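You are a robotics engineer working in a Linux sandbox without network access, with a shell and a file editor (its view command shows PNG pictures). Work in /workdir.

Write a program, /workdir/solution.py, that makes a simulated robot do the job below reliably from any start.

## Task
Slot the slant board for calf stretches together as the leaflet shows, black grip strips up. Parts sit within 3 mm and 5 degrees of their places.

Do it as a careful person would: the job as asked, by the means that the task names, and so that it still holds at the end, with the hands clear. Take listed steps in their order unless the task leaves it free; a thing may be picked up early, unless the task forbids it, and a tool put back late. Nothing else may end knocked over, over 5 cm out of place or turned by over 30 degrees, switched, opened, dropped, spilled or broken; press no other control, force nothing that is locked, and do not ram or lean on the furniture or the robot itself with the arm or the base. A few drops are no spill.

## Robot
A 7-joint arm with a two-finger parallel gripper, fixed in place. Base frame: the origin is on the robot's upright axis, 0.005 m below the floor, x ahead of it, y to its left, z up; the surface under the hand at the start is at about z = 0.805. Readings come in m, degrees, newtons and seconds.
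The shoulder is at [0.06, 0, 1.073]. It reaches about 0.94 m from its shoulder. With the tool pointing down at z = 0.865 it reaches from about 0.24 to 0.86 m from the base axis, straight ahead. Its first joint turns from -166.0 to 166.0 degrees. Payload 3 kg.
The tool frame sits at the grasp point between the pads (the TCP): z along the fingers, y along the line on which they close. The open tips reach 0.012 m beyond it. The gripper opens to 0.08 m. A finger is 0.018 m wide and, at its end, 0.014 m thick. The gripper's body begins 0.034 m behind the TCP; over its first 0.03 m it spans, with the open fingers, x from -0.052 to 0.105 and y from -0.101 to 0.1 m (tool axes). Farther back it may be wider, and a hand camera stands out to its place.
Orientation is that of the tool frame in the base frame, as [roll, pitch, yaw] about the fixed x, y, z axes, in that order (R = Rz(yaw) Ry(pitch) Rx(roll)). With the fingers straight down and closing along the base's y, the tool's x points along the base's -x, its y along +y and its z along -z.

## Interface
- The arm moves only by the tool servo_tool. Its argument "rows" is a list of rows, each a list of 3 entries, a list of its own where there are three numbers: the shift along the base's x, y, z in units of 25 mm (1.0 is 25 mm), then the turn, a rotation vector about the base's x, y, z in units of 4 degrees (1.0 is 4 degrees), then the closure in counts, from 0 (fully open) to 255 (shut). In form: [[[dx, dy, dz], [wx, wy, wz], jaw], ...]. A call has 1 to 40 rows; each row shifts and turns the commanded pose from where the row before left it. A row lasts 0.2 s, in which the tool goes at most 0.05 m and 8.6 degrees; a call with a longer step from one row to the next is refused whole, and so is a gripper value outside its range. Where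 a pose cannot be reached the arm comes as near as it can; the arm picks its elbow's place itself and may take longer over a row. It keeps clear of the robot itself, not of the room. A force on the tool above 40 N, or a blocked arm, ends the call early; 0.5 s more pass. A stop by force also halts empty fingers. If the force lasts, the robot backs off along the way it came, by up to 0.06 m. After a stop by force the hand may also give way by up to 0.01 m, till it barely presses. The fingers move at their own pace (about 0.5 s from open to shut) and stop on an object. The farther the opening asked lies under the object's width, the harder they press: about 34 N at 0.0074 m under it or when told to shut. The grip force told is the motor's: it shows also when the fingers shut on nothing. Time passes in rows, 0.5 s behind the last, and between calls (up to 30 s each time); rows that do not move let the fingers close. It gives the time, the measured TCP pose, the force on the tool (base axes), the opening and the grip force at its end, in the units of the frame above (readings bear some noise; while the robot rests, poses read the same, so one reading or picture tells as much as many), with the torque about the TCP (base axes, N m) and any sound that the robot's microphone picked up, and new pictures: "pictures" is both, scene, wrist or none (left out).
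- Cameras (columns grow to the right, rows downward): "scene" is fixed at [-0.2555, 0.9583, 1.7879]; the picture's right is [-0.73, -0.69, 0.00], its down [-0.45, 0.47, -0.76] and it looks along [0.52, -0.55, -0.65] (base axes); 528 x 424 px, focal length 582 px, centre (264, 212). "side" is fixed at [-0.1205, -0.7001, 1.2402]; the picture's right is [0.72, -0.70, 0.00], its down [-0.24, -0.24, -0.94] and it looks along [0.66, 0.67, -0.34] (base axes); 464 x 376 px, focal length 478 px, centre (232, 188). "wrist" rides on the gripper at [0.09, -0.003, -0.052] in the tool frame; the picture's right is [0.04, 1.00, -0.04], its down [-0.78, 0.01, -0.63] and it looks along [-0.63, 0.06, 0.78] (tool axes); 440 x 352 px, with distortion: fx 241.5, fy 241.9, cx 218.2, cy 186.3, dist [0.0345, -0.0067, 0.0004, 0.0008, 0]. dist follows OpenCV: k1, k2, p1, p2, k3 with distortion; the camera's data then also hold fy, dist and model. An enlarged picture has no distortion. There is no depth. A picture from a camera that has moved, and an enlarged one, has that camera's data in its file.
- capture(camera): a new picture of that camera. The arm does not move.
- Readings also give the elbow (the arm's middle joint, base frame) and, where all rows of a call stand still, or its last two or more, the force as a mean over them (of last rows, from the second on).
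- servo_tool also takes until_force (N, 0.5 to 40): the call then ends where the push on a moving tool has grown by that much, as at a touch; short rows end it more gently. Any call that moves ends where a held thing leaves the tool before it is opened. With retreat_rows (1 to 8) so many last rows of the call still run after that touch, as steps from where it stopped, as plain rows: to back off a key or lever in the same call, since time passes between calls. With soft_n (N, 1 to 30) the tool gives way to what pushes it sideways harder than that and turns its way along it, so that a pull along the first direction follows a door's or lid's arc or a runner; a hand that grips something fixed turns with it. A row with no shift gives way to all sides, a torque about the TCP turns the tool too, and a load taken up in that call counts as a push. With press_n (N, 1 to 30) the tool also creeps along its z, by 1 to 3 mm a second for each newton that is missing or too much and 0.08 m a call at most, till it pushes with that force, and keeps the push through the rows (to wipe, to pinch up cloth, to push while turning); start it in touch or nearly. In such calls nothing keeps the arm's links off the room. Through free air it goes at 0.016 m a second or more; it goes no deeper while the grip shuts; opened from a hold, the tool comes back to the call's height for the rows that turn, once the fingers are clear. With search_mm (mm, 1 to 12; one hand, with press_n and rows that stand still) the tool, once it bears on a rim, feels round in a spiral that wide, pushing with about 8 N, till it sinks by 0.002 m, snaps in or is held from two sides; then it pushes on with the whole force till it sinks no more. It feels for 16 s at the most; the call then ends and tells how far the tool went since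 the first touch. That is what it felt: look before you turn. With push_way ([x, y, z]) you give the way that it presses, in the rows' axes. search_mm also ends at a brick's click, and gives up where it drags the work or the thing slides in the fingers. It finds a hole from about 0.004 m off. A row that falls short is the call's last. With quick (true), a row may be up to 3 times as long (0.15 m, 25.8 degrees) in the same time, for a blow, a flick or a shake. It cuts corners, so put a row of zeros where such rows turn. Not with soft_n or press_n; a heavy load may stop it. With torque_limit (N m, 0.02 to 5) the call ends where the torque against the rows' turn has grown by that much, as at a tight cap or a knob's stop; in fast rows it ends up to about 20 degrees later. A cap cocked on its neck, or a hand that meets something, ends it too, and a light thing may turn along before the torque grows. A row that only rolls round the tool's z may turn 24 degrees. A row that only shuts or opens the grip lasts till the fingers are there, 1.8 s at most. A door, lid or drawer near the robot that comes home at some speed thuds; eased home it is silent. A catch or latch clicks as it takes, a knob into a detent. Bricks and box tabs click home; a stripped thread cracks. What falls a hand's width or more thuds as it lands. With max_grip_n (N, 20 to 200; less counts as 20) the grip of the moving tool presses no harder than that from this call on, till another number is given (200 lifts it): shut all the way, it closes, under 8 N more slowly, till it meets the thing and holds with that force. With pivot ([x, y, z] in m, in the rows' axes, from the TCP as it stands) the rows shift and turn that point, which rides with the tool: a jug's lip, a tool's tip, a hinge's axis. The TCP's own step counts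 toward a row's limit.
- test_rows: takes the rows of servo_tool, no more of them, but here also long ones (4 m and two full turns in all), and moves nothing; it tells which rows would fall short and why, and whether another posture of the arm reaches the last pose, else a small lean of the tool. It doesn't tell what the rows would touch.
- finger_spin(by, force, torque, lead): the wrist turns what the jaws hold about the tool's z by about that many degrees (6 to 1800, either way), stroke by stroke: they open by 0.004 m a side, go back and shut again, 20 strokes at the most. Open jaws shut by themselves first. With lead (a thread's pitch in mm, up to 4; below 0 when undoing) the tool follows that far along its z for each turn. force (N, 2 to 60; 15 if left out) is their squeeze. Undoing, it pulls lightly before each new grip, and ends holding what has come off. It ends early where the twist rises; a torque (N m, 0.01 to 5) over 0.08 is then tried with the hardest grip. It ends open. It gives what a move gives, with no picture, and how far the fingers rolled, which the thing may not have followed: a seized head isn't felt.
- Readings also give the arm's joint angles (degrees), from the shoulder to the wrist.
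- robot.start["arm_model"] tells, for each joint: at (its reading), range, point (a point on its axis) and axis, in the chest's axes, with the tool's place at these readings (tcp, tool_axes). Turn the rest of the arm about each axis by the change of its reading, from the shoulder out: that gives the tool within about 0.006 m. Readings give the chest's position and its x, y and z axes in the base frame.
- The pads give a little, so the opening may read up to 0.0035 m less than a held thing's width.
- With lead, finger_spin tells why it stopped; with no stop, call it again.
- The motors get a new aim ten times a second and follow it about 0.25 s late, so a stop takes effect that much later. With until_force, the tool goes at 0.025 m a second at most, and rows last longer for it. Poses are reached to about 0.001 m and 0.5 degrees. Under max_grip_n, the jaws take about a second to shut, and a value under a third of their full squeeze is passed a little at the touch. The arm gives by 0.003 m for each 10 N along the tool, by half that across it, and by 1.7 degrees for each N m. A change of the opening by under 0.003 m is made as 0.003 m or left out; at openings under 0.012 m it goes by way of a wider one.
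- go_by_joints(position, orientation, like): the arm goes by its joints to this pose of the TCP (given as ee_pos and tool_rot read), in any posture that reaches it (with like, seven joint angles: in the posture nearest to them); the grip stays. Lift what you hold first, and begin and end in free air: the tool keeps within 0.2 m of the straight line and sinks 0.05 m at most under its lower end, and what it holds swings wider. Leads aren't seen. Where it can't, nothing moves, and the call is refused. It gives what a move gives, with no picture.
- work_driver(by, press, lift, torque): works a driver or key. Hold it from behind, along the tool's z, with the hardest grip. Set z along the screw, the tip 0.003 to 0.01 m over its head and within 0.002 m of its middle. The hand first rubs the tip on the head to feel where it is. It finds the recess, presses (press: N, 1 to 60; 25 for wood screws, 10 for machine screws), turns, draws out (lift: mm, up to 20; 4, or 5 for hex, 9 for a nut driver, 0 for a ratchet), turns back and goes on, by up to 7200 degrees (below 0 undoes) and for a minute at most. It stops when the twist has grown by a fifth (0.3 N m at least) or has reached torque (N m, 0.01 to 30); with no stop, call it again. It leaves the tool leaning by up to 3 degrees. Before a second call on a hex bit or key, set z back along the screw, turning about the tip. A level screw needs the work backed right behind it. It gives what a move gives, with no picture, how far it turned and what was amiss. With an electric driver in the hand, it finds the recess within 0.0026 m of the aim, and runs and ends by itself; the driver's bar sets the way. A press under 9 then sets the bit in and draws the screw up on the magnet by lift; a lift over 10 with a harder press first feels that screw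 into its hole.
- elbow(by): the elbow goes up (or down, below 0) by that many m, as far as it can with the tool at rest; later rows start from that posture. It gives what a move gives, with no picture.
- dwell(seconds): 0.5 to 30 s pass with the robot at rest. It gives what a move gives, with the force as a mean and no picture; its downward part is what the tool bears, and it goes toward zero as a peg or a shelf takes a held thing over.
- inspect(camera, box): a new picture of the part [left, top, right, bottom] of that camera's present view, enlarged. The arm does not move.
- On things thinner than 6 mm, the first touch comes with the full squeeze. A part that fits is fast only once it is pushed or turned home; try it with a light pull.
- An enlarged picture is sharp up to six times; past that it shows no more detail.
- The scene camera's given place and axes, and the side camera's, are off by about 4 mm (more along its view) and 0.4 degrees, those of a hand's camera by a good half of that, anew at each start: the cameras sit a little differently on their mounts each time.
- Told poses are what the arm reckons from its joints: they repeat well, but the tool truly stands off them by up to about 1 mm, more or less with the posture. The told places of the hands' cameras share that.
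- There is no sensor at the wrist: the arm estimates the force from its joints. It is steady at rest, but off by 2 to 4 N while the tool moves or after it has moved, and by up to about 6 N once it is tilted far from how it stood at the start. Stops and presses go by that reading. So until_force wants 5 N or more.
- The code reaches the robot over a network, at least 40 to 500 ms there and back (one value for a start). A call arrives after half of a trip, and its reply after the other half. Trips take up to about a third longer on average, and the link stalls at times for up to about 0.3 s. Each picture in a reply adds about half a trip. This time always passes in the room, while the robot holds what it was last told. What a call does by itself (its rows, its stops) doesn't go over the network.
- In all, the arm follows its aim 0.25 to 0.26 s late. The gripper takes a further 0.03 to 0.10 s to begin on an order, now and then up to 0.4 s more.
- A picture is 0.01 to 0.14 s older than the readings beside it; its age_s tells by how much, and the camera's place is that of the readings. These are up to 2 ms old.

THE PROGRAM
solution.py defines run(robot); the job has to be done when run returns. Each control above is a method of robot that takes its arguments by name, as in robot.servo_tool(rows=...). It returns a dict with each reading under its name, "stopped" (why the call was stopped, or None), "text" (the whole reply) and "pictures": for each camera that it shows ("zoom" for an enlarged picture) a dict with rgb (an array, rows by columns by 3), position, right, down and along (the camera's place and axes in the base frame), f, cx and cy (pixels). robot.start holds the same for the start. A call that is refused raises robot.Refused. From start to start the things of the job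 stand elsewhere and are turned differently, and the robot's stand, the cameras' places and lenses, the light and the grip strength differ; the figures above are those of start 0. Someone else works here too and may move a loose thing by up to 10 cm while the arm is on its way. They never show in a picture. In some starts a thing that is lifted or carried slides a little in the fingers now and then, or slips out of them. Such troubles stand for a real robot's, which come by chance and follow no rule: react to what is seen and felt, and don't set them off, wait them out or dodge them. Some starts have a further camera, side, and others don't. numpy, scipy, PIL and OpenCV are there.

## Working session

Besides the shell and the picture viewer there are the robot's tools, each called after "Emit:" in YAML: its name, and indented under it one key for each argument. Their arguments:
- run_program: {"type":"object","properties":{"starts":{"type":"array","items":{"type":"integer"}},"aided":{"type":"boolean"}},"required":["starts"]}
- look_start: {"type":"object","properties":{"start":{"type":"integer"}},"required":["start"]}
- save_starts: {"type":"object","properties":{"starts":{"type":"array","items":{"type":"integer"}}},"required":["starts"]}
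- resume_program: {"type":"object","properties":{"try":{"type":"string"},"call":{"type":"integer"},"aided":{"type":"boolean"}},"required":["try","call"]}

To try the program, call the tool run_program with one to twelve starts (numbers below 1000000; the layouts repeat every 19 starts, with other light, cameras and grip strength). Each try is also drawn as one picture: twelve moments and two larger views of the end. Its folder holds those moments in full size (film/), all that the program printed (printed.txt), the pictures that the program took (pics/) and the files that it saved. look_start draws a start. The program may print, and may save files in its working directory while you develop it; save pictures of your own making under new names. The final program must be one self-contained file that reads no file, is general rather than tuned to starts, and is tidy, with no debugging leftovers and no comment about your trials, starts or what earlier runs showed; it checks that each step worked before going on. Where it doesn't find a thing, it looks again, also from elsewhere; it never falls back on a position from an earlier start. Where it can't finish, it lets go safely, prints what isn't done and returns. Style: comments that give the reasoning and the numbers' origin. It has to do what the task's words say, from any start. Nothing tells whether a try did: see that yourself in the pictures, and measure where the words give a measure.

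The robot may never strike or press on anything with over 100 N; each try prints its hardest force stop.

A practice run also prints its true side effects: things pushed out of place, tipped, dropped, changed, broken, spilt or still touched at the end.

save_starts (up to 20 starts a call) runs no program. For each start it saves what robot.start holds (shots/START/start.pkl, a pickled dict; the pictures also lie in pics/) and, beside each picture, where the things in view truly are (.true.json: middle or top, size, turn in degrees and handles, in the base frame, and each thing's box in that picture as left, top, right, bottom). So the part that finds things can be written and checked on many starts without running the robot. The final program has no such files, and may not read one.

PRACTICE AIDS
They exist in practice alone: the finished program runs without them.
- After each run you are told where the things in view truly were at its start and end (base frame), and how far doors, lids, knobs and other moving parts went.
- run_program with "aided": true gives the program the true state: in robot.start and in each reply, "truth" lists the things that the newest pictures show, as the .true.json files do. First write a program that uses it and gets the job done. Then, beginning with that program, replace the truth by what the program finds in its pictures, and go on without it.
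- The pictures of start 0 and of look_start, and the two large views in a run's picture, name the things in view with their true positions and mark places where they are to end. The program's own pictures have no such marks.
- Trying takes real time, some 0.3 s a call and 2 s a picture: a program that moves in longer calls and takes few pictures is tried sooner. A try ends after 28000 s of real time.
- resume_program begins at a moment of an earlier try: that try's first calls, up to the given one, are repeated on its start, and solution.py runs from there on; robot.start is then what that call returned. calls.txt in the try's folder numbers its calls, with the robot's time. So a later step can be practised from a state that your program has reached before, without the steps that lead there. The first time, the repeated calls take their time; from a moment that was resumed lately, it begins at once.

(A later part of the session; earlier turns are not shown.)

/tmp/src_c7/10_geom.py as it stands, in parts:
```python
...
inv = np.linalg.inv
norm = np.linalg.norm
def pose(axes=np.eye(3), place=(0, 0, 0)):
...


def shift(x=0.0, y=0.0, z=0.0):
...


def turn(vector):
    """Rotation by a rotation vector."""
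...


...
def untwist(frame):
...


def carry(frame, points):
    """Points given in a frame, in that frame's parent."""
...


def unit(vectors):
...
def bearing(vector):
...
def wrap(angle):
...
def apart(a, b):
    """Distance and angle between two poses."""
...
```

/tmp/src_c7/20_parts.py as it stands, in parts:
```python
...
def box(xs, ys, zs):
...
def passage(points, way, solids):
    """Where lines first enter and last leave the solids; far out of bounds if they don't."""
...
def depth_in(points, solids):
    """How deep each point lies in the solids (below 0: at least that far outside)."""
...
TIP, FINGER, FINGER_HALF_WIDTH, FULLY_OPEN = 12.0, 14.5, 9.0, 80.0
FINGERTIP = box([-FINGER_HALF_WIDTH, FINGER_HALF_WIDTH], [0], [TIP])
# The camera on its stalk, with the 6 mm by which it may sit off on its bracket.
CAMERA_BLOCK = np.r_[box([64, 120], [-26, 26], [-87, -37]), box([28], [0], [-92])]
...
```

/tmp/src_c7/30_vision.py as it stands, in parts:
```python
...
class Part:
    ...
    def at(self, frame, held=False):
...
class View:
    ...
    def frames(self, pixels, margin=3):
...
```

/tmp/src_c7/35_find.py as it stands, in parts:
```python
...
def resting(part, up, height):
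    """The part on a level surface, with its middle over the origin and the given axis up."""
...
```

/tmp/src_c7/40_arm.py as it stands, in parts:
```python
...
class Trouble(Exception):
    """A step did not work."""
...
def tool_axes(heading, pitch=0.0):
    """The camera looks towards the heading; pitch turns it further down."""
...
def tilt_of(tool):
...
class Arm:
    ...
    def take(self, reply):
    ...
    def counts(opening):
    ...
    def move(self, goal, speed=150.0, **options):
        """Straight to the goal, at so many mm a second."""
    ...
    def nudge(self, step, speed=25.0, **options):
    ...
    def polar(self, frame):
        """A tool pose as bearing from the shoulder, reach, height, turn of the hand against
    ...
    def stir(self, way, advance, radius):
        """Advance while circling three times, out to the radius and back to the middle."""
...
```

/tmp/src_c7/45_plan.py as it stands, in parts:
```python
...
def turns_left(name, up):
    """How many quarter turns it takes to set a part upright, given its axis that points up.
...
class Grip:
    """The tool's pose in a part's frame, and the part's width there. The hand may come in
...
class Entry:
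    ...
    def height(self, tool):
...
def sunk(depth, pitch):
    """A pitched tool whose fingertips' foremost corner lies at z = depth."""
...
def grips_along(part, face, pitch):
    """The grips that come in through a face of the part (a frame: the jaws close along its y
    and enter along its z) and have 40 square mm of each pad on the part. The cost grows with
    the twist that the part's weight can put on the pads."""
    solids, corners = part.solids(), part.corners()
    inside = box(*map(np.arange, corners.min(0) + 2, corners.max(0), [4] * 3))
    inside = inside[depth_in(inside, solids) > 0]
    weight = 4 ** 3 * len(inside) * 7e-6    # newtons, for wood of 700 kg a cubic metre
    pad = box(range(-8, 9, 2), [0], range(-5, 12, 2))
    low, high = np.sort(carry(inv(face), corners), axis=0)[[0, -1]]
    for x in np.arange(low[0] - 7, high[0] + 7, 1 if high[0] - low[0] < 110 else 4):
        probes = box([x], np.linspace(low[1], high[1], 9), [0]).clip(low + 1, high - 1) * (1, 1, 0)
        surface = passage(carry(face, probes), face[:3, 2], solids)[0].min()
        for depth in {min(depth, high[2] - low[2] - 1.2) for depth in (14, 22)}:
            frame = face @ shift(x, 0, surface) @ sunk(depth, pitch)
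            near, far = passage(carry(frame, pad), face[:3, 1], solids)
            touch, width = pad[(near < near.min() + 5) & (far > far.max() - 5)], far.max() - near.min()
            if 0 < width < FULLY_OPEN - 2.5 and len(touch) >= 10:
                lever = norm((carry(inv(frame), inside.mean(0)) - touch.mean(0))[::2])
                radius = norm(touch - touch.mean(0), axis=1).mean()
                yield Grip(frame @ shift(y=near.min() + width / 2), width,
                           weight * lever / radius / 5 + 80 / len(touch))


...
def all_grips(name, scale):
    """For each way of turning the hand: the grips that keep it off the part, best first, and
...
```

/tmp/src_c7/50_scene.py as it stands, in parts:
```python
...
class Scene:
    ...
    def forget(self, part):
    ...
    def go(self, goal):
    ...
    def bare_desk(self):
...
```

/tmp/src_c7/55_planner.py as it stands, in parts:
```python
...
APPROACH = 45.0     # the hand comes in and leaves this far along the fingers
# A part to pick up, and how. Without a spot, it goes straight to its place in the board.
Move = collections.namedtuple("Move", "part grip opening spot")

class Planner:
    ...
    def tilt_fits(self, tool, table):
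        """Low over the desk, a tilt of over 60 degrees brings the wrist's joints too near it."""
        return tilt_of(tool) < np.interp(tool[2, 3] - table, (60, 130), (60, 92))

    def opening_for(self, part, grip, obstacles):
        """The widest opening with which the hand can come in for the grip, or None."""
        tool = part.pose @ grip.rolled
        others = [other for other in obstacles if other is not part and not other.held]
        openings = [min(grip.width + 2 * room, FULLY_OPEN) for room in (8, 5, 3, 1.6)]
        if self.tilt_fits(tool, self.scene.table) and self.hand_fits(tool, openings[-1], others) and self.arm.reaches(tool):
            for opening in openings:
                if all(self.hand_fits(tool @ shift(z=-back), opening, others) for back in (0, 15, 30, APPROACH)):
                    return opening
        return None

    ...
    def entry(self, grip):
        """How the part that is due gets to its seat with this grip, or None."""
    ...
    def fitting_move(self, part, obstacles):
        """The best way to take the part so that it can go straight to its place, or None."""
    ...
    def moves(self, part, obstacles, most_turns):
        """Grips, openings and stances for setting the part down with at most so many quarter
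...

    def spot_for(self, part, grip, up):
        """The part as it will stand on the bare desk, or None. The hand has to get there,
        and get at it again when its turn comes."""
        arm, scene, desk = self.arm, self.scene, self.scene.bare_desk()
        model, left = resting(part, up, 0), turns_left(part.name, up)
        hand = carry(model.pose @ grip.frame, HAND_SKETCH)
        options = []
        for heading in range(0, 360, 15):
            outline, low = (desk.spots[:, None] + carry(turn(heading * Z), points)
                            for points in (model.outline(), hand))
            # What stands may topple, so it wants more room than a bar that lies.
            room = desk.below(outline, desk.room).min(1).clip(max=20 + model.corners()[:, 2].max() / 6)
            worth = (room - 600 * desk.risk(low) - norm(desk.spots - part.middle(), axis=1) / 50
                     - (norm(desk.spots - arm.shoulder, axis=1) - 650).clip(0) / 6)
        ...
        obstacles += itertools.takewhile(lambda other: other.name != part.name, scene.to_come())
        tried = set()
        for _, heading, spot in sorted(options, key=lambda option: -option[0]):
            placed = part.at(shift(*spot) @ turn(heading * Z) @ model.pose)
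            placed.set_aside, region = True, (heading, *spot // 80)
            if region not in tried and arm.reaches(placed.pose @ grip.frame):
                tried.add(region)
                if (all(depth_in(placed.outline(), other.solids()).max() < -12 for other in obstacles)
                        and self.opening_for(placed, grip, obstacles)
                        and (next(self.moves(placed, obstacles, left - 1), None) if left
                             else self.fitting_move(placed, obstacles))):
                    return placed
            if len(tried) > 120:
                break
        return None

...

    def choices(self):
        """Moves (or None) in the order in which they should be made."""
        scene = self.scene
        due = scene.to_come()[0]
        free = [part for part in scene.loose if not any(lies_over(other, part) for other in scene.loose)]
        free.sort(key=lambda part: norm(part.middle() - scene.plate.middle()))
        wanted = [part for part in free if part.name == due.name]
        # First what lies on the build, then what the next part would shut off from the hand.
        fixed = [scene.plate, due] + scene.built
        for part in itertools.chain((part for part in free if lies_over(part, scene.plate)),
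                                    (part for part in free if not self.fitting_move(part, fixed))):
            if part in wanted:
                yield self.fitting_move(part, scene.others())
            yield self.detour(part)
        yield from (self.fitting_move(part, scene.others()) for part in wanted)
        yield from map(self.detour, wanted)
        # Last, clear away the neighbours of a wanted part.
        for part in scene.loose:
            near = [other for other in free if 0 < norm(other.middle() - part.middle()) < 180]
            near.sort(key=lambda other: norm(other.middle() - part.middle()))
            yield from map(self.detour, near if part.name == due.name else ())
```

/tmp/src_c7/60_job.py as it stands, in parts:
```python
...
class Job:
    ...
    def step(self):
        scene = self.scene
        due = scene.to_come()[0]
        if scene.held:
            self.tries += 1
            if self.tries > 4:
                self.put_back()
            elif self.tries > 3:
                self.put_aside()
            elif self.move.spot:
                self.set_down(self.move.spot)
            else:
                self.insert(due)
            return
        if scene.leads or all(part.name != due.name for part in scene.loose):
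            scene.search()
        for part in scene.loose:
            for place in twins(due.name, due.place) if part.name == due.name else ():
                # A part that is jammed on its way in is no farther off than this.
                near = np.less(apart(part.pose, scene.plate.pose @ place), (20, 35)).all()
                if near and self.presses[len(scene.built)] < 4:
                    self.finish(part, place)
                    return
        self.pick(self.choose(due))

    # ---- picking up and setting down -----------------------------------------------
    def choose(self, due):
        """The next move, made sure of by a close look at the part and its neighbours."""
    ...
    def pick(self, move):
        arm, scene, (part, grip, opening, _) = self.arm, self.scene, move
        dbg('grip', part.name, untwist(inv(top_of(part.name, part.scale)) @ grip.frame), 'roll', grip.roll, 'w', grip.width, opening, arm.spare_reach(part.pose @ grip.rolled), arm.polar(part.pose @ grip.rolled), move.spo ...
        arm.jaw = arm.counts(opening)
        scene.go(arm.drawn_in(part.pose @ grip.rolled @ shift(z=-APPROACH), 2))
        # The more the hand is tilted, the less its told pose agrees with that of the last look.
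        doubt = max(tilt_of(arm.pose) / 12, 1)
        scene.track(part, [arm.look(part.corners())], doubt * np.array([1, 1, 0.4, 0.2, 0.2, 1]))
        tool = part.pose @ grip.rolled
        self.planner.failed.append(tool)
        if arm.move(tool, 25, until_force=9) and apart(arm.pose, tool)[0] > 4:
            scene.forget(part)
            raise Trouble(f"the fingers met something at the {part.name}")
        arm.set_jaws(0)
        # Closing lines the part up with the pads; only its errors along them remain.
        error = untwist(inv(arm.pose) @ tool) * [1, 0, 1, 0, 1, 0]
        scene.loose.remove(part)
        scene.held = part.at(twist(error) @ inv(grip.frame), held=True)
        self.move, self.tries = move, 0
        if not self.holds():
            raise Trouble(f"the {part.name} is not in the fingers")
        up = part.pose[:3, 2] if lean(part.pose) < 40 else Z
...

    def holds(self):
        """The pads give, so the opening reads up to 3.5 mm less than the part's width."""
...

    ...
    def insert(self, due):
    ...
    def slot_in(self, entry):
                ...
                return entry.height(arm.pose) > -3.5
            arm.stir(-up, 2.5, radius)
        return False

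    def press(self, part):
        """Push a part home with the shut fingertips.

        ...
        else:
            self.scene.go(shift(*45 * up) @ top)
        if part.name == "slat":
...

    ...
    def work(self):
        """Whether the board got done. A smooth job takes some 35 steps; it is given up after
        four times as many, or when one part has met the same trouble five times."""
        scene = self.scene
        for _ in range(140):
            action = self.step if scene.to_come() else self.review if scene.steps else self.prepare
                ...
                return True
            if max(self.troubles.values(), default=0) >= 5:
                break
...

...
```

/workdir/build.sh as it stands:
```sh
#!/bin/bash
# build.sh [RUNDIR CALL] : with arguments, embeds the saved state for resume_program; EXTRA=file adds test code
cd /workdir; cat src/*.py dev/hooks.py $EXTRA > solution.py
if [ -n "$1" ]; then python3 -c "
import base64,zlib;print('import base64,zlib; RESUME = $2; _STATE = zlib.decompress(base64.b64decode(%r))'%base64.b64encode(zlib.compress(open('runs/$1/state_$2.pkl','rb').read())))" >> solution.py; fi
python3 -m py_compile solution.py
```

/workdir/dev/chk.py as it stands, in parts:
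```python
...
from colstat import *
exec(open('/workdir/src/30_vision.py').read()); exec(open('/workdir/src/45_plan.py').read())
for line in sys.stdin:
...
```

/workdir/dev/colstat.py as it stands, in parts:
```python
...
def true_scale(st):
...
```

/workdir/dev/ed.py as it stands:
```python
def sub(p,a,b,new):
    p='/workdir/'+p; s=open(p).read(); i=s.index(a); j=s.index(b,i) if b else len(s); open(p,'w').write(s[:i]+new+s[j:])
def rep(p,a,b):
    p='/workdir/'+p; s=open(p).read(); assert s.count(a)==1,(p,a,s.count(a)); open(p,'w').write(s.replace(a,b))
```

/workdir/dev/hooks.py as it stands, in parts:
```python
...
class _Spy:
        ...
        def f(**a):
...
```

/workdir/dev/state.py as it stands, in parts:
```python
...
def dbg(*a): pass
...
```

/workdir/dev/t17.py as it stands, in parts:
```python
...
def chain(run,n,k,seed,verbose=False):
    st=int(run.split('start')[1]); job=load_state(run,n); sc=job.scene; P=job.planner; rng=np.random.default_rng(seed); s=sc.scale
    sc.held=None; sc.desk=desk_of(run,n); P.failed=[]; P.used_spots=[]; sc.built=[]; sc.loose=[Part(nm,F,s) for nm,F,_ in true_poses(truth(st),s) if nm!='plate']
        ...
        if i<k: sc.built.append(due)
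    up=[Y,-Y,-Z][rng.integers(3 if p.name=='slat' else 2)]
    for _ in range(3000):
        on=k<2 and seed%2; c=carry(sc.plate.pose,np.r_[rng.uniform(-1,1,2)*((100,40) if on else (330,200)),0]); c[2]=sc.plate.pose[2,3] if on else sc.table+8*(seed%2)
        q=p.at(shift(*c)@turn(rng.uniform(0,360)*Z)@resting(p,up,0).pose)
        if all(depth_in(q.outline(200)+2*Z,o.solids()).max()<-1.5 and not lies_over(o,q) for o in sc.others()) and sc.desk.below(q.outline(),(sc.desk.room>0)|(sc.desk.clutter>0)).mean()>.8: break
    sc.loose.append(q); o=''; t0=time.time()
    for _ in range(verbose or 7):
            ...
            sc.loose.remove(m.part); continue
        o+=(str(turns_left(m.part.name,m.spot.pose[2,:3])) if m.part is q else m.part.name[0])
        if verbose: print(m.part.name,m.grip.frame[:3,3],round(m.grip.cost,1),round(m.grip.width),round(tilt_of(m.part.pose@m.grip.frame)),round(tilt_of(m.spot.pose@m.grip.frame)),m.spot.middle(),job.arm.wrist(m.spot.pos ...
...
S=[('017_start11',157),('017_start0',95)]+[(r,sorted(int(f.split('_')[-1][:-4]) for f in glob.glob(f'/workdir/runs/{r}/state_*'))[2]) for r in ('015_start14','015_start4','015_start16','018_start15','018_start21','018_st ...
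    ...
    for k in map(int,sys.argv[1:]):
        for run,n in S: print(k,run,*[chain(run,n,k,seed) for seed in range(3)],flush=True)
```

```bash
cd /workdir && cat > /tmp/e.py <<'E'
from ed import *
P='src/55_planner.py'
rep(P,'''# A part to pick up, and how. Without a spot, it goes straight to its place in the board.
''','''# A part to pick up, and how. Without a spot, it goes straight to its place in the board;
# without an opening, it is dragged to the spot.
''')
rep(P,'''    def opening_for(self, part, grip, obstacles):
        """The widest opening with which the hand can come in for the grip, or None."""
        tool = part.pose @ grip.rolled
        others = [other for other in obstacles if other is not part and not other.held]
        openings = [min(grip.width + 2 * room, FULLY_OPEN) for room in (8, 5, 3, 1.6)]
''','''    def failures(self, part):
        return sum(norm(tool[:3, 3] - part.middle()) < 80 for tool in self.failed)

    def opening_for(self, part, grip, obstacles):
        """The widest opening with which the hand can come in for the grip, or None. Where
        grips have failed, something unseen may be in the way, so the fingers keep closer."""
        tool = part.pose @ grip.rolled
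        others = [other for other in obstacles if other is not part and not other.held]
        rooms = (8, 5, 3, 1.6)[min(self.failures(part), 2):]
        openings = [min(grip.width + 2 * room, FULLY_OPEN) for room in rooms]
''')
rep(P,'''    def spot_for(self''','''    def can_go_on(self, part, obstacles):
        """Whether the part, lying as given, could be put in or turned nearer to upright."""
        left = turns_left(part.name, part.pose[2, :3])
        return any(self.moves(part, obstacles, left - 1)) if left else self.fitting_move(part, obstacles)

    def spot_for(self''')
rep(P,'''        model, left = resting(part, up, 0), turns_left(part.name, up)
''','''        model = resting(part, up, 0)
''')
rep(P,'''                        and self.opening_for(placed, grip, obstacles)
                        and (next(self.moves(placed, obstacles, left - 1), None) if left
                             else self.fitting_move(placed, obstacles))):
''','''                        and self.opening_for(placed, grip, obstacles) and self.can_go_on(placed, obstacles)):
''')
rep(P,'''    def choices(self):''','''    def slides(self, part):
        """Shifts of a lying part that keep it on the desk and off other parts, best first.
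        Unless it ends on the bare desk it goes 40 mm at most, for it may push something."""
        desk, outline, options = self.scene.bare_desk(), part.outline(150) + 2 * Z, []
        solids = [planes for other in self.scene.others(part) for planes in other.solids()]
        for heading in range(0, 360, 15):
            cost = 0
            for length in range(10, 200, 10):
                step = carry(turn(heading * Z), length * X)
                room, gap = desk.below(outline + step, desk.room), -depth_in(outline + step, solids).max()
                if gap < -1:
                    break
                cost += 0.5 + 2 * (room == 0).mean()
                on_desk = (room > 0) | (desk.below(outline + step, desk.clutter) > 0)
                if on_desk.mean() > 0.9 and length > 20 and (length <= 40 or (room > 0).mean() > 0.8):
                    again = sum(norm(part.middle() + step - spot) < 25 for spot in self.used_spots)
                    options.append((cost + 20 * again - 2 * room.clip(max=20).mean() - min(gap, 40) / 2, step))
        return [step for _, step in sorted(options, key=lambda option: option[0])]

    def drag(self, part):
        """A move that slides a lying part, under the shut fingertips, to where there is room."""
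        others, middle = self.scene.others(part), part.middle()
        below, above = passage(middle[None], Z, part.solids())
        if not 0 < above - below < 45:
            return None
        tools = [shift(*middle + above * Z) @ tool_axes(heading) @ sunk(0, pitch)
                 for pitch in (0, 20, -20, 40, -40) for heading in range(0, 360, 15)]
        tools.sort(key=lambda tool: 5 * tilt_of(tool) + abs(self.arm.polar(tool)[3] - 20))
        grips = [Grip(inv(part.pose) @ tool, 0) for tool in tools]
        grips = [grip for grip in grips if self.opening_for(part, grip, others)]
        for step in self.slides(part)[:80] if grips else ():
            stages = [part.at(shift(*share * step) @ part.pose) for share in (1, 0.75, 0.5, 0.25)]
            for grip in grips if self.can_go_on(stages[0], others) else ():
                if all(self.opening_for(stage, grip, others) for stage in stages):
                    return Move(part, grip, 0, stages[0])
        return None

    def choices(self):''')
rep(P,'''        yield from (self.fitting_move(part, scene.others()) for part in wanted)
        yield from map(self.detour, wanted)
''','''        yield from (self.fitting_move(part, scene.others()) for part in wanted)
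        yield from map(self.detour, wanted)
        yield from map(self.drag, wanted)
''')
rep(P,'''        # First what lies on the build,''','''        yield from (self.drag(part) for part in wanted if self.failures(part) > 2)
        # First what lies on the build,''')

P='src/45_plan.py'
rep(P,'''    pad = box(range(-8, 9, 2), [0], range(-5, 12, 2))
''','')
rep(P,'carry(frame, pad)','carry(frame, PAD)'); rep(P,'pad[(near','PAD[(near')
rep('src/20_parts.py','''# The camera on its stalk''','''PAD = box(range(-8, 9, 2), [0], range(-5, 12, 2))   # a point for every 4 square mm
# The camera on its stalk''')

P='src/60_job.py'
rep(P,'''        self.pick(self.choose(due))
''','''        move = self.choose(due)
        if move.opening:
            self.pick(move)
        else:
            self.drag(move)
''')
rep(P,'''        if arm.move(tool, 25, until_force=9) and apart(arm.pose, tool)[0] > 4:
            scene.forget(part)
            raise Trouble(f"the fingers met something at the {part.name}")
''','''        if arm.move(tool, 25, until_force=9) and apart(arm.pose, tool)[0] > 4:
            # A finger may land on a felt board beside the part; 4 mm of the pads will do.
            arm.move(arm.aim @ shift(z=-1))
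            near, far = passage(carry(arm.pose, PAD - Z), arm.pose[:3, 1], part.solids())
            if (near < far).sum() < 18:
                scene.forget(part)
                raise Trouble(f"the fingers met something at the {part.name}")
''')
rep(P,'''    def holds(self):''','''    def drag(self, move):
        """The fingertips grip wood better than the desk does, so a light press takes the part
        along. It lags by some 3 mm; the next look shows where it has got to."""
        arm, (part, grip, _, spot) = self.arm, move
        tool, step = part.pose @ grip.frame, spot.middle() - part.middle()
        dbg('DRAG', part.name, part.middle(), step, arm.polar(tool))
        self.planner.failed.clear()
        self.planner.used_spots.append(spot.middle())
        arm.jaw = arm.counts(0)
        self.scene.go(tool @ shift(z=-APPROACH))
        if not arm.move(tool @ shift(z=8), 15, until_force=6) or apart(arm.pose, tool)[0] > 12:
            self.scene.forget(part)
            raise Trouble(f"the fingers did not find the top of the {part.name}")
        arm.nudge(step + 3 * unit(step), 25, press_n=5, push_way=[0, 0, -1])
        arm.aim, part.pose = arm.pose, spot.pose
        arm.move(arm.aim @ shift(z=-APPROACH), 50)

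    def holds(self):''')
rep(P,'''            arm.stir(-up, 2.5, radius)
        return False
''','''            arm.stir(-up, 2.5, radius)
        # What is stuck in its slot is better let go and pressed: pulling may lift other parts.
        return entry.height(arm.pose) < entry.gates[:2].min() - 4
''')
rep(P,'shift(*45 * up) @ top','shift(*60 * up) @ top')
rep(P,'''        four times as many, or when one part has met the same trouble five times."""''','''        six times as many, or when one part has met the same trouble eight times."""''')
rep(P,'range(140)','range(210)'); rep(P,'default=0) >= 5','default=0) >= 8')
E
cd dev; PYTHONPATH=. python3 /tmp/e.py && python3 - <<'E'
s=open('t17.py').read()
s=s.replace("up=[Y,-Y,-Z][rng.integers(3 if p.name=='slat' else 2)]","up=[Z,Y,-Y,-Z][rng.integers(4 if p.name=='slat' else 3)]")
s=s.replace("(330,200)","(260,170)").replace("rng=np.random.default_rng(seed)","rng=np.random.default_rng([seed,st,k])")
s=s.replace("sc.loose.append(q); o='';","sc.loose.append(q); o='%d>'%turns_left(q.name,q.pose[2,:3]);")
s=s.replace("o+=(str(turns_left(m.part.name,m.spot.pose[2,:3])) if","o+=('d' if not m.opening else str(turns_left(m.part.name,m.spot.pose[2,:3])) if")
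s=s.replace("for run,n in S: print(k,run,*[chain(run,n,k,seed) for seed in range(3)],flush=True)","print(k,' | '.join(' '.join(chain(run,n,k,seed) for seed in range(3)) for run,n in S),flush=True)")
open('t17.py','w').write(s)
E
(OMP_NUM_THREADS=1 timeout 560 python3 t17.py 5 4 0 > /tmp/a.txt 2>&1 & OMP_NUM_THREADS=1 timeout 560 python3 t17.py 9 1 > /tmp/b.txt 2>&1; wait); cat /tmp/a.txt /tmp/b.txt
```

```text
5 0>0(2) 2>10(0) 2>10(0) | 2>1(2) 0>(0) 2>1(0) | 2>10(2) 2>1(0) 0>(0) | 0>(0) 2>10(2) 2>10(0) | 2>10(1) 2>10(0) 0>(0) | 2>10(2) 2>10(0) 0>(0) | 0>(0) 2>1(2) 2>1(0) | 2>10(1) 2>10(0) 2>10(0)
4 2>10(2) 0>(0) 2>d10(2) | 0>(0) 0>(0) 2>10(2) | 2>s1(2) 2>s1(0) 0>s(0) | 0>s(0) 2>s1(2) 2>s10(0) | 2>s10(2) 2>1s0(0) 0>0s(0) | 2>10(2) 0>(0) 2>10(0) | 0>s(0) 2>s110(4) 2>s1(0) | 0>(0) 2>10(2) 2>10(0)
9 2>10(1) 2>10(0) 0>0(0) | 2>1(1) 2>10(0) 2>10(0) | 0>0(1) 2>10(0) 2>1(0) | 0>(0) 2>1(1) 2>10(0) | 2>10(1) 2>10(0) 2>10(0) | 2>10(1) 2>10(0) 0>(0) | 2>1(1) 2>1(0) 2>10(0) | 2>10(1) 2>10(0) 2>10(0)
1 0>w(8) 0>(0) 2>1(0) | 2>10(3) 2>1(0) 2>10(0) | 2>10(3) 0>(0) 2>1(0) | 2>10(3) 2>d1(4) 2>1(0) | 2>1(3) 2>10(0) 2>1(0) | 2>1(3) 2>10(0) 2>10(0) | 2>1(3) 0>(0) 2>1(0) | 0>(0) 2>1(2) 2>10(0)
```

```bash
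cd /workdir/dev; cat > t33.py <<'E'
from t17 import *
import signal,traceback
def h(*a): raise TimeoutError
signal.signal(signal.SIGALRM,h)
for k in map(int,sys.argv[2:]):
    print(k,end=' ')
    for run,n in S:
        for seed in range(int(sys.argv[1])):
            signal.alarm(60)
            try: print(chain(run,n,k,seed),end=' ',flush=True)
            except TimeoutError as e: print('TIMEOUT',[f.name for f in traceback.extract_tb(e.__traceback__)][1:5],end=' ',flush=True)
        print('|',end=' ')
    print()
E
(OMP_NUM_THREADS=1 timeout 560 python3 t33.py 3 0 > /tmp/a.txt 2>&1 & OMP_NUM_THREADS=1 timeout 560 python3 t33.py 3 2 3 > /tmp/b.txt 2>&1; wait); cat /tmp/a.txt /tmp/b.txt
```

```text
0 0>(0) 3>3210(5) 3>3210(1) | 3>321(4) 3>321(0) 3>321(1) | 3>l!NONE(28) 3>210(0) 3>l!NONE(17) | 3>3210(4) 3>3210(1) 3>3210(1) | 0>(0) 3>3210(4) 0>(0) | TIMEOUT ['chain', 'choices', 'detour', 'spot_for'] 0>(0) TIMEOUT ['chain', 'choices', 'detour', 'spot_for'] | 3>21(4) 3>321(1) 0>(0) | 0>(0) TIMEOUT ['chain', 'choices', 'detour', 'spot_for'] 3>swd21(25) | 
2 2>1(4) 2>1(0) 2>1(0) | 0>(0) 2>1(3) 2>1(0) | 2>10(4) 0>(0) 0>(0) | 0>(0) 2>1(3) 2>!NONE(2) | 2>10(4) 2>10(1) 2>1(0) | 0>(0) 2>1(3) 2>1(0) | 2>1(4) 2>1(0) 2>1(0) | 2>1(3) 2>10(1) 0>(0) | 
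3 2>21(0) 0>(0) 2>1(0) | 2>1(0) 2>1(0) 0>(0) | 2>1(0) 2>1(0) 2>10(0) | 2>1(0) 2>1(0) 2>1(0) | 2>10(1) 2>21(0) 2>10(1) | 0>(0) 0>(0) 2>1(0) | 0>(0) 2>1(0) 0>(0) | 0>(0) 0>(0) 2>1(0) | 
```

```bash
cd /workdir/dev; cat > /tmp/t.py <<'E'
import sys; sys.path.insert(0,'/workdir/dev')
from t17 import *
np.set_printoptions(precision=1,suppress=True,linewidth=200)
print(chain(*S[3],0,0,7))
oc=Planner.choices
for i,seed in ((2,0),(2,2),(5,0),(5,2),(7,1)):
    Planner.choices=lambda s: iter([])
    chain(*S[i],0,seed); job,q=chain.job,chain.q; sc=job.scene; P=job.planner
    print(S[i],seed,'scale %.3f'%sc.scale,'pos',q.middle(),'inplate',carry(inv(sc.plate.pose),q.middle()),'tab dir',round(wrap(bearing(-q.pose[:3,2])-bearing(q.middle()-job.arm.shoulder))),'spots',len(sc.desk.spots))
    for g,o,up in itertools.islice(P.moves(q,sc.others(),3),5): print('   ',g.frame[:3,3],g.frame[:3,2],round(g.width),round(o),up,round(tilt_of(q.pose@g.frame)))
E
python3 /tmp/t.py
```

```text
tall rib [ 0.   9.1 -9.6] 6.2 72 15 15 [ 617.2 -471.1  814.3] (np.float64(39.63317180688397), np.float64(-61.455708412613404))
tall rib [  0.    9.1 -13.6] 7.5 72 15 75 [ 557.2 -471.1  857. ] (np.float64(67.47447242552414), np.float64(-39.034989476503))
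tall rib [-0.4  0.  -5. ] 2.3 12 33 57 [ 697.2 -411.1  885.6] (np.float64(73.6788720500398), np.float64(-58.47301098564023))
tall rib [-69.3   0.   84.4] 5.8 12 15 75 [ 697.2 -471.1  857. ] (np.float64(63.154536746297815), np.float64(-45.16399746972604))
3>3210(4)
('015_start14', 82) 0 scale 1.037 pos [741.7 392.6 808. ] inplate [249.5 166.  -14.5] tab dir -102 spots 273
('015_start14', 82) 2 scale 1.037 pos [714.1 380.1 808. ] inplate [240.  137.2 -14.5] tab dir 53 spots 273
('018_start15', 82) 0 scale 0.932 pos [ 703.1 -112.8  806. ] inplate [128.7 164.2 -13.4] tab dir -174 spots 389
    [  0.   -7.6 -10.2] [0. 1. 0.] 67 80 [-0. -1. -0.] 0
    [ 0.  -9.5 -9.2] [ 0.   1.  -0.3] 67 80 [-0. -1. -0.] 15
    [ 0.  -9.5 -9.2] [ 0.   1.  -0.3] 67 80 [-0. -1. -0.] 15
    [  0.  -10.6  -9.2] [ 0.   0.8 -0.5] 67 80 [-0. -1. -0.] 33
('018_start15', 82) 2 scale 0.932 pos [ 679.7 -236.7  806. ] inplate [254.8 158.7 -13.4] tab dir 83 spots 389
('018_start26', 84) 1 scale 0.932 pos [477.2  96.9 816.3] inplate [-31.3  34.1   5.6] tab dir -36 spots 518
    [  0.   -7.6 -10.2] [0. 1. 0.] 67 80 [-0. -1. -0.] 0
    [  0.   -7.6 -10.2] [0. 1. 0.] 67 80 [-0. -1. -0.] 0
    [  0.   -9.5 -13.2] [0.  1.  0.3] 67 80 [-0. -1. -0.] 15
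    [  0.   -9.5 -13.2] [0.  1.  0.3] 67 80 [-0. -1. -0.] 15
    [  0.  -10.6  -9.2] [ 0.   0.8 -0.5] 67 80 [-0. -1. -0.] 33
```

```bash
cd /workdir/dev; cat > /tmp/t.py <<'E'
import sys; sys.path.insert(0,'/workdir/dev')
from t17 import *
np.set_printoptions(precision=1,suppress=True,linewidth=200)
print(sorted(round(true_scale(i),3) for i in range(19)))
Planner.choices=lambda s: iter([])
chain(*S[5],0,0); job,q=chain.job,chain.q; sc=job.scene; P=job.planner
for s in (.92,.932,.96,1,1.04,1.06,1.08):
    q.scale=s; o=[]
    for up,left in ((Y,2),(-Z,1),(X,0)):
        n=0;c=set()
        for h in range(0,360,30):
            p=q.at(shift(560,-300,sc.table)@turn(h*Z)@resting(q,up,0).pose)
            m=list(P.moves(p,[],left)); n+=bool(m); c|={(round(g.cost,1)) for g,_,_ in m}
        o.append((n,min(c,default=None)))
    print(s,o)
E
python3 /tmp/t.py
```

```text
[np.float64(0.924), np.float64(0.932), np.float64(0.934), np.float64(0.953), np.float64(0.962), np.float64(0.974), np.float64(0.976), np.float64(0.978), np.float64(0.985), np.float64(0.988), np.float64(0.989), np.float64(1.005), np.float64(1.02), np.float64(1.039), np.float64(1.053), np.float64(1.053), np.float64(1.058), np.float64(1.062), np.float64(1.069)]
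0.92 [(0, None), (12, np.float64(1.9)), (12, np.float64(1.9))]
0.932 [(2, np.float64(8.5)), (12, np.float64(2.1)), (12, np.float64(2.0))]
0.96 [(2, np.float64(7.7)), (12, np.float64(2.1)), (12, np.float64(2.1))]
1 [(2, np.float64(7.0)), (12, np.float64(2.2)), (12, np.float64(2.2))]
1.04 [(2, np.float64(7.2)), (12, np.float64(2.4)), (12, np.float64(2.4))]
1.06 [(2, np.float64(6.5)), (12, np.float64(2.5)), (12, np.float64(2.5))]
1.08 [(0, None), (12, np.float64(2.6)), (12, np.float64(2.5))]
```

```bash
cd /workdir/dev; cat > /tmp/t.py <<'E'
import sys; sys.path.insert(0,'/workdir/dev')
from t17 import *
np.set_printoptions(precision=1,suppress=True,linewidth=200)
Planner.choices=lambda s: iter([])
chain(*S[5],0,0); job,q=chain.job,chain.q; sc=job.scene; P=job.planner
print(q.scale)
for s in (.924,q.scale,.934,.95,1.,1.069):
  print(s)
  for grips in all_grips('tall rib',s):
    g=grips[0]
    if abs(g.frame[0,1])>.9 and g.frame[1,2]>0 and g.frame[0,1]>0:
        print('  ',g.frame[:3,2],[(tuple(g.frame[1:3,3].round(1).tolist()),round(float(g.cost),1)) for g in grips])
E
python3 /tmp/t.py
```

```text
0.9315887826820924
0.924
   [0. 1. 0.] [((-7.7, -10.1), 5.2)]
   [0.  1.  0.3] [((-9.6, -13.1), 7.8)]
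   [ 0.   1.  -0.3] [((-9.6, -9.1), 6.2)]
   [0.  0.5 0.8] [((-11.5, -12.1), 8.8)]
   [0.  0.7 0.7] [((7.5, -11.9), 9.3), ((-11.5, -11.9), 9.3)]
0.9315887826820924
   [0. 1. 0.] [((-7.6, -10.2), 5.3)]
   [0.  1.  0.3] [((-9.5, -13.2), 8.0)]
   [ 0.   1.  -0.3] [((-9.5, -9.2), 6.4)]
   [0.  0.7 0.7] [((-10.5, -14.2), 9.6)]
   [0.  0.5 0.8] [((-11.4, -12.1), 9.0)]
   [0.  0.7 0.7] [((7.6, -12.0), 9.5), ((-11.4, -12.0), 9.5)]
0.934
   [0. 1. 0.] [((-7.6, -10.2), 5.3)]
   [0.  1.  0.3] [((-9.5, -13.2), 8.0)]
   [ 0.   1.  -0.3] [((-9.5, -9.2), 6.1)]
   [0.  0.7 0.7] [((-10.4, -14.2), 9.6)]
   [0.  0.5 0.8] [((-11.4, -12.2), 9.0)]
   [0.  0.7 0.7] [((7.6, -12.1), 9.5), ((-11.4, -12.1), 9.5)]
0.95
   [0. 1. 0.] [((-7.5, -10.4), 5.4)]
   [0.  1.  0.3] [((-9.4, -13.4), 7.7)]
   [ 0.   1.  -0.3] [((-9.4, -9.4), 6.2)]
   [0.  0.8 0.5] [((-10.5, -15.4), 11.0)]
   [0.  0.7 0.7] [((-10.3, -14.4), 9.7)]
   [0.  0.5 0.8] [((-11.3, -12.4), 9.1)]
   [0.  0.7 0.7] [((-11.3, -12.2), 9.6), ((7.7, -12.2), 9.6)]
1.0
   [0. 1. 0.] [((-7.2, -10.0), 5.6)]
   [0.  1.  0.3] [((-9.1, -13.0), 7.0)]
   [ 0.   1.  -0.3] [((-9.1, -10.0), 6.3)]
   [0.  0.8 0.5] [((-10.2, -16.0), 10.6)]
   [0.  0.7 0.7] [((-10.0, -14.0), 7.9)]
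   [0.  0.3 1. ] [((-11.0, -11.9), 8.8)]
   [0.  0.5 0.8] [((-9.0, -13.0), 6.6)]
   [0.  0.7 0.7] [((-12.0, -12.8), 10.0), ((8.0, -12.8), 10.0)]
1.069
   [0. 1. 0.] [((-6.8, -10.8), 5.5)]
   [0.  1.  0.3] [((-8.7, -12.8), 6.4)]
   [ 0.   1.  -0.3] [((-8.7, -10.8), 6.3)]
   [0.  0.8 0.5] [((-9.8, -15.8), 9.7)]
   [0.  0.7 0.7] [((-9.6, -13.8), 7.2)]
   [0.  0.3 1. ] [((-8.6, -12.7), 6.4)]
   [0.  0.5 0.8] [((-9.6, -13.8), 7.4)]
   [0.  0.7 0.7] [((5.4, -13.7), 7.2), ((-12.6, -13.7), 10.9)]
```

```bash
cd /workdir/dev; cat > /tmp/e.py <<'E'
from ed import *
rep('src/55_planner.py','(60, 130), (60, 92))','(60, 88, 130), (60, 76, 92))')
E
PYTHONPATH=. python3 /tmp/e.py
cat > x_stress.py <<'E'

# test harness: lets carried parts fall at random moments
_P_DROP = {'tall rib': 0.3, 'low rib': 0.4, 'wedge': 0.3, 'heel bar': 0.5, 'slat': 0.4}
_st = dict(rng=None, left=None, n=0)
_pick0 = Job.pick
def _pick(self, move):
    _st['left'] = None
    _pick0(self, move)
    rng = _st['rng'] = _st['rng'] or np.random.default_rng(int(abs(sum(self.arm.robot.start['pictures'].get('scene', {'position': [1]})['position'])) * 1e5) + 1)
    if rng.random() < _P_DROP[move.part.name] * (0.25 if move.spot else 1) and _st['n'] < 5:
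        _st['left'] = int(rng.integers(2, 24) if rng.random() < 0.75 else rng.integers(24, 50))
Job.pick = _pick
_lg0 = Job.let_go
def _lg(self, part): _st['left'] = None; _lg0(self, part)
Job.let_go = _lg
_send1 = Arm.send
def _send2(self, frames, **o):
    k = _st['left']
    if k is None or o: 
        if o: _st['left'] = None
        return _send1(self, frames, **o)
    if k >= len(frames):
        _st['left'] -= len(frames); return _send1(self, frames)
    _st['left'] = None; _st['n'] += 1
    path = ([self.aim] + frames + [frames[-1]] * 3)[:k + 4]
    if k > 30: _send1(self, path[1:21]); path = path[20:]; k -= 20
    rows = [[((b - a)[:3, 3] / 25).tolist(), (untwist(b @ inv(a))[3:] / 4).tolist(), self.jaw if i < k else self.counts(self.opening + 6)] for i, (a, b) in enumerate(zip(path, path[1:]))]
    self.take(self.robot.servo_tool(rows=rows)); self.aim = self.pose if self.reply['stopped'] else path[-1]
    dbg('TESTDROP', self.pose[:3, 3])
    self.take(self.robot.servo_tool(rows=[[[0, 0, 0], [0, 0, 0], 255]] * 2))
    raise Trouble('TEST DROP')
Arm.send = _send2
_att = Job.attempt
_pr = print; _msgs = []
def print(*a, **k):
    if k or not str(a[0]).startswith('Trouble'): _pr(*a, **k)
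E
cd ..; EXTRA=dev/x_stress.py ./build.sh; cd dev; (OMP_NUM_THREADS=1 timeout 560 python3 t33.py 3 0)
```

```text
0 0>(0) 3>3210(6) 3>3210(1) | 3>3210(5) 3>3210(1) 3>3210(1) | 3>l!NONE(34) 3>210(0) 3>l!NONE(20) | 3>3210(5) 3>3210(1) 3>3210(1) | 0>(0) 3>3210(4) 0>(0) | 3>3210(5) 0>(0) 3>d210(6) | 3>21(5) 3>321(1) 0>(0) | 0>(0) 3>21(3) 3>swd21(29) | 
```

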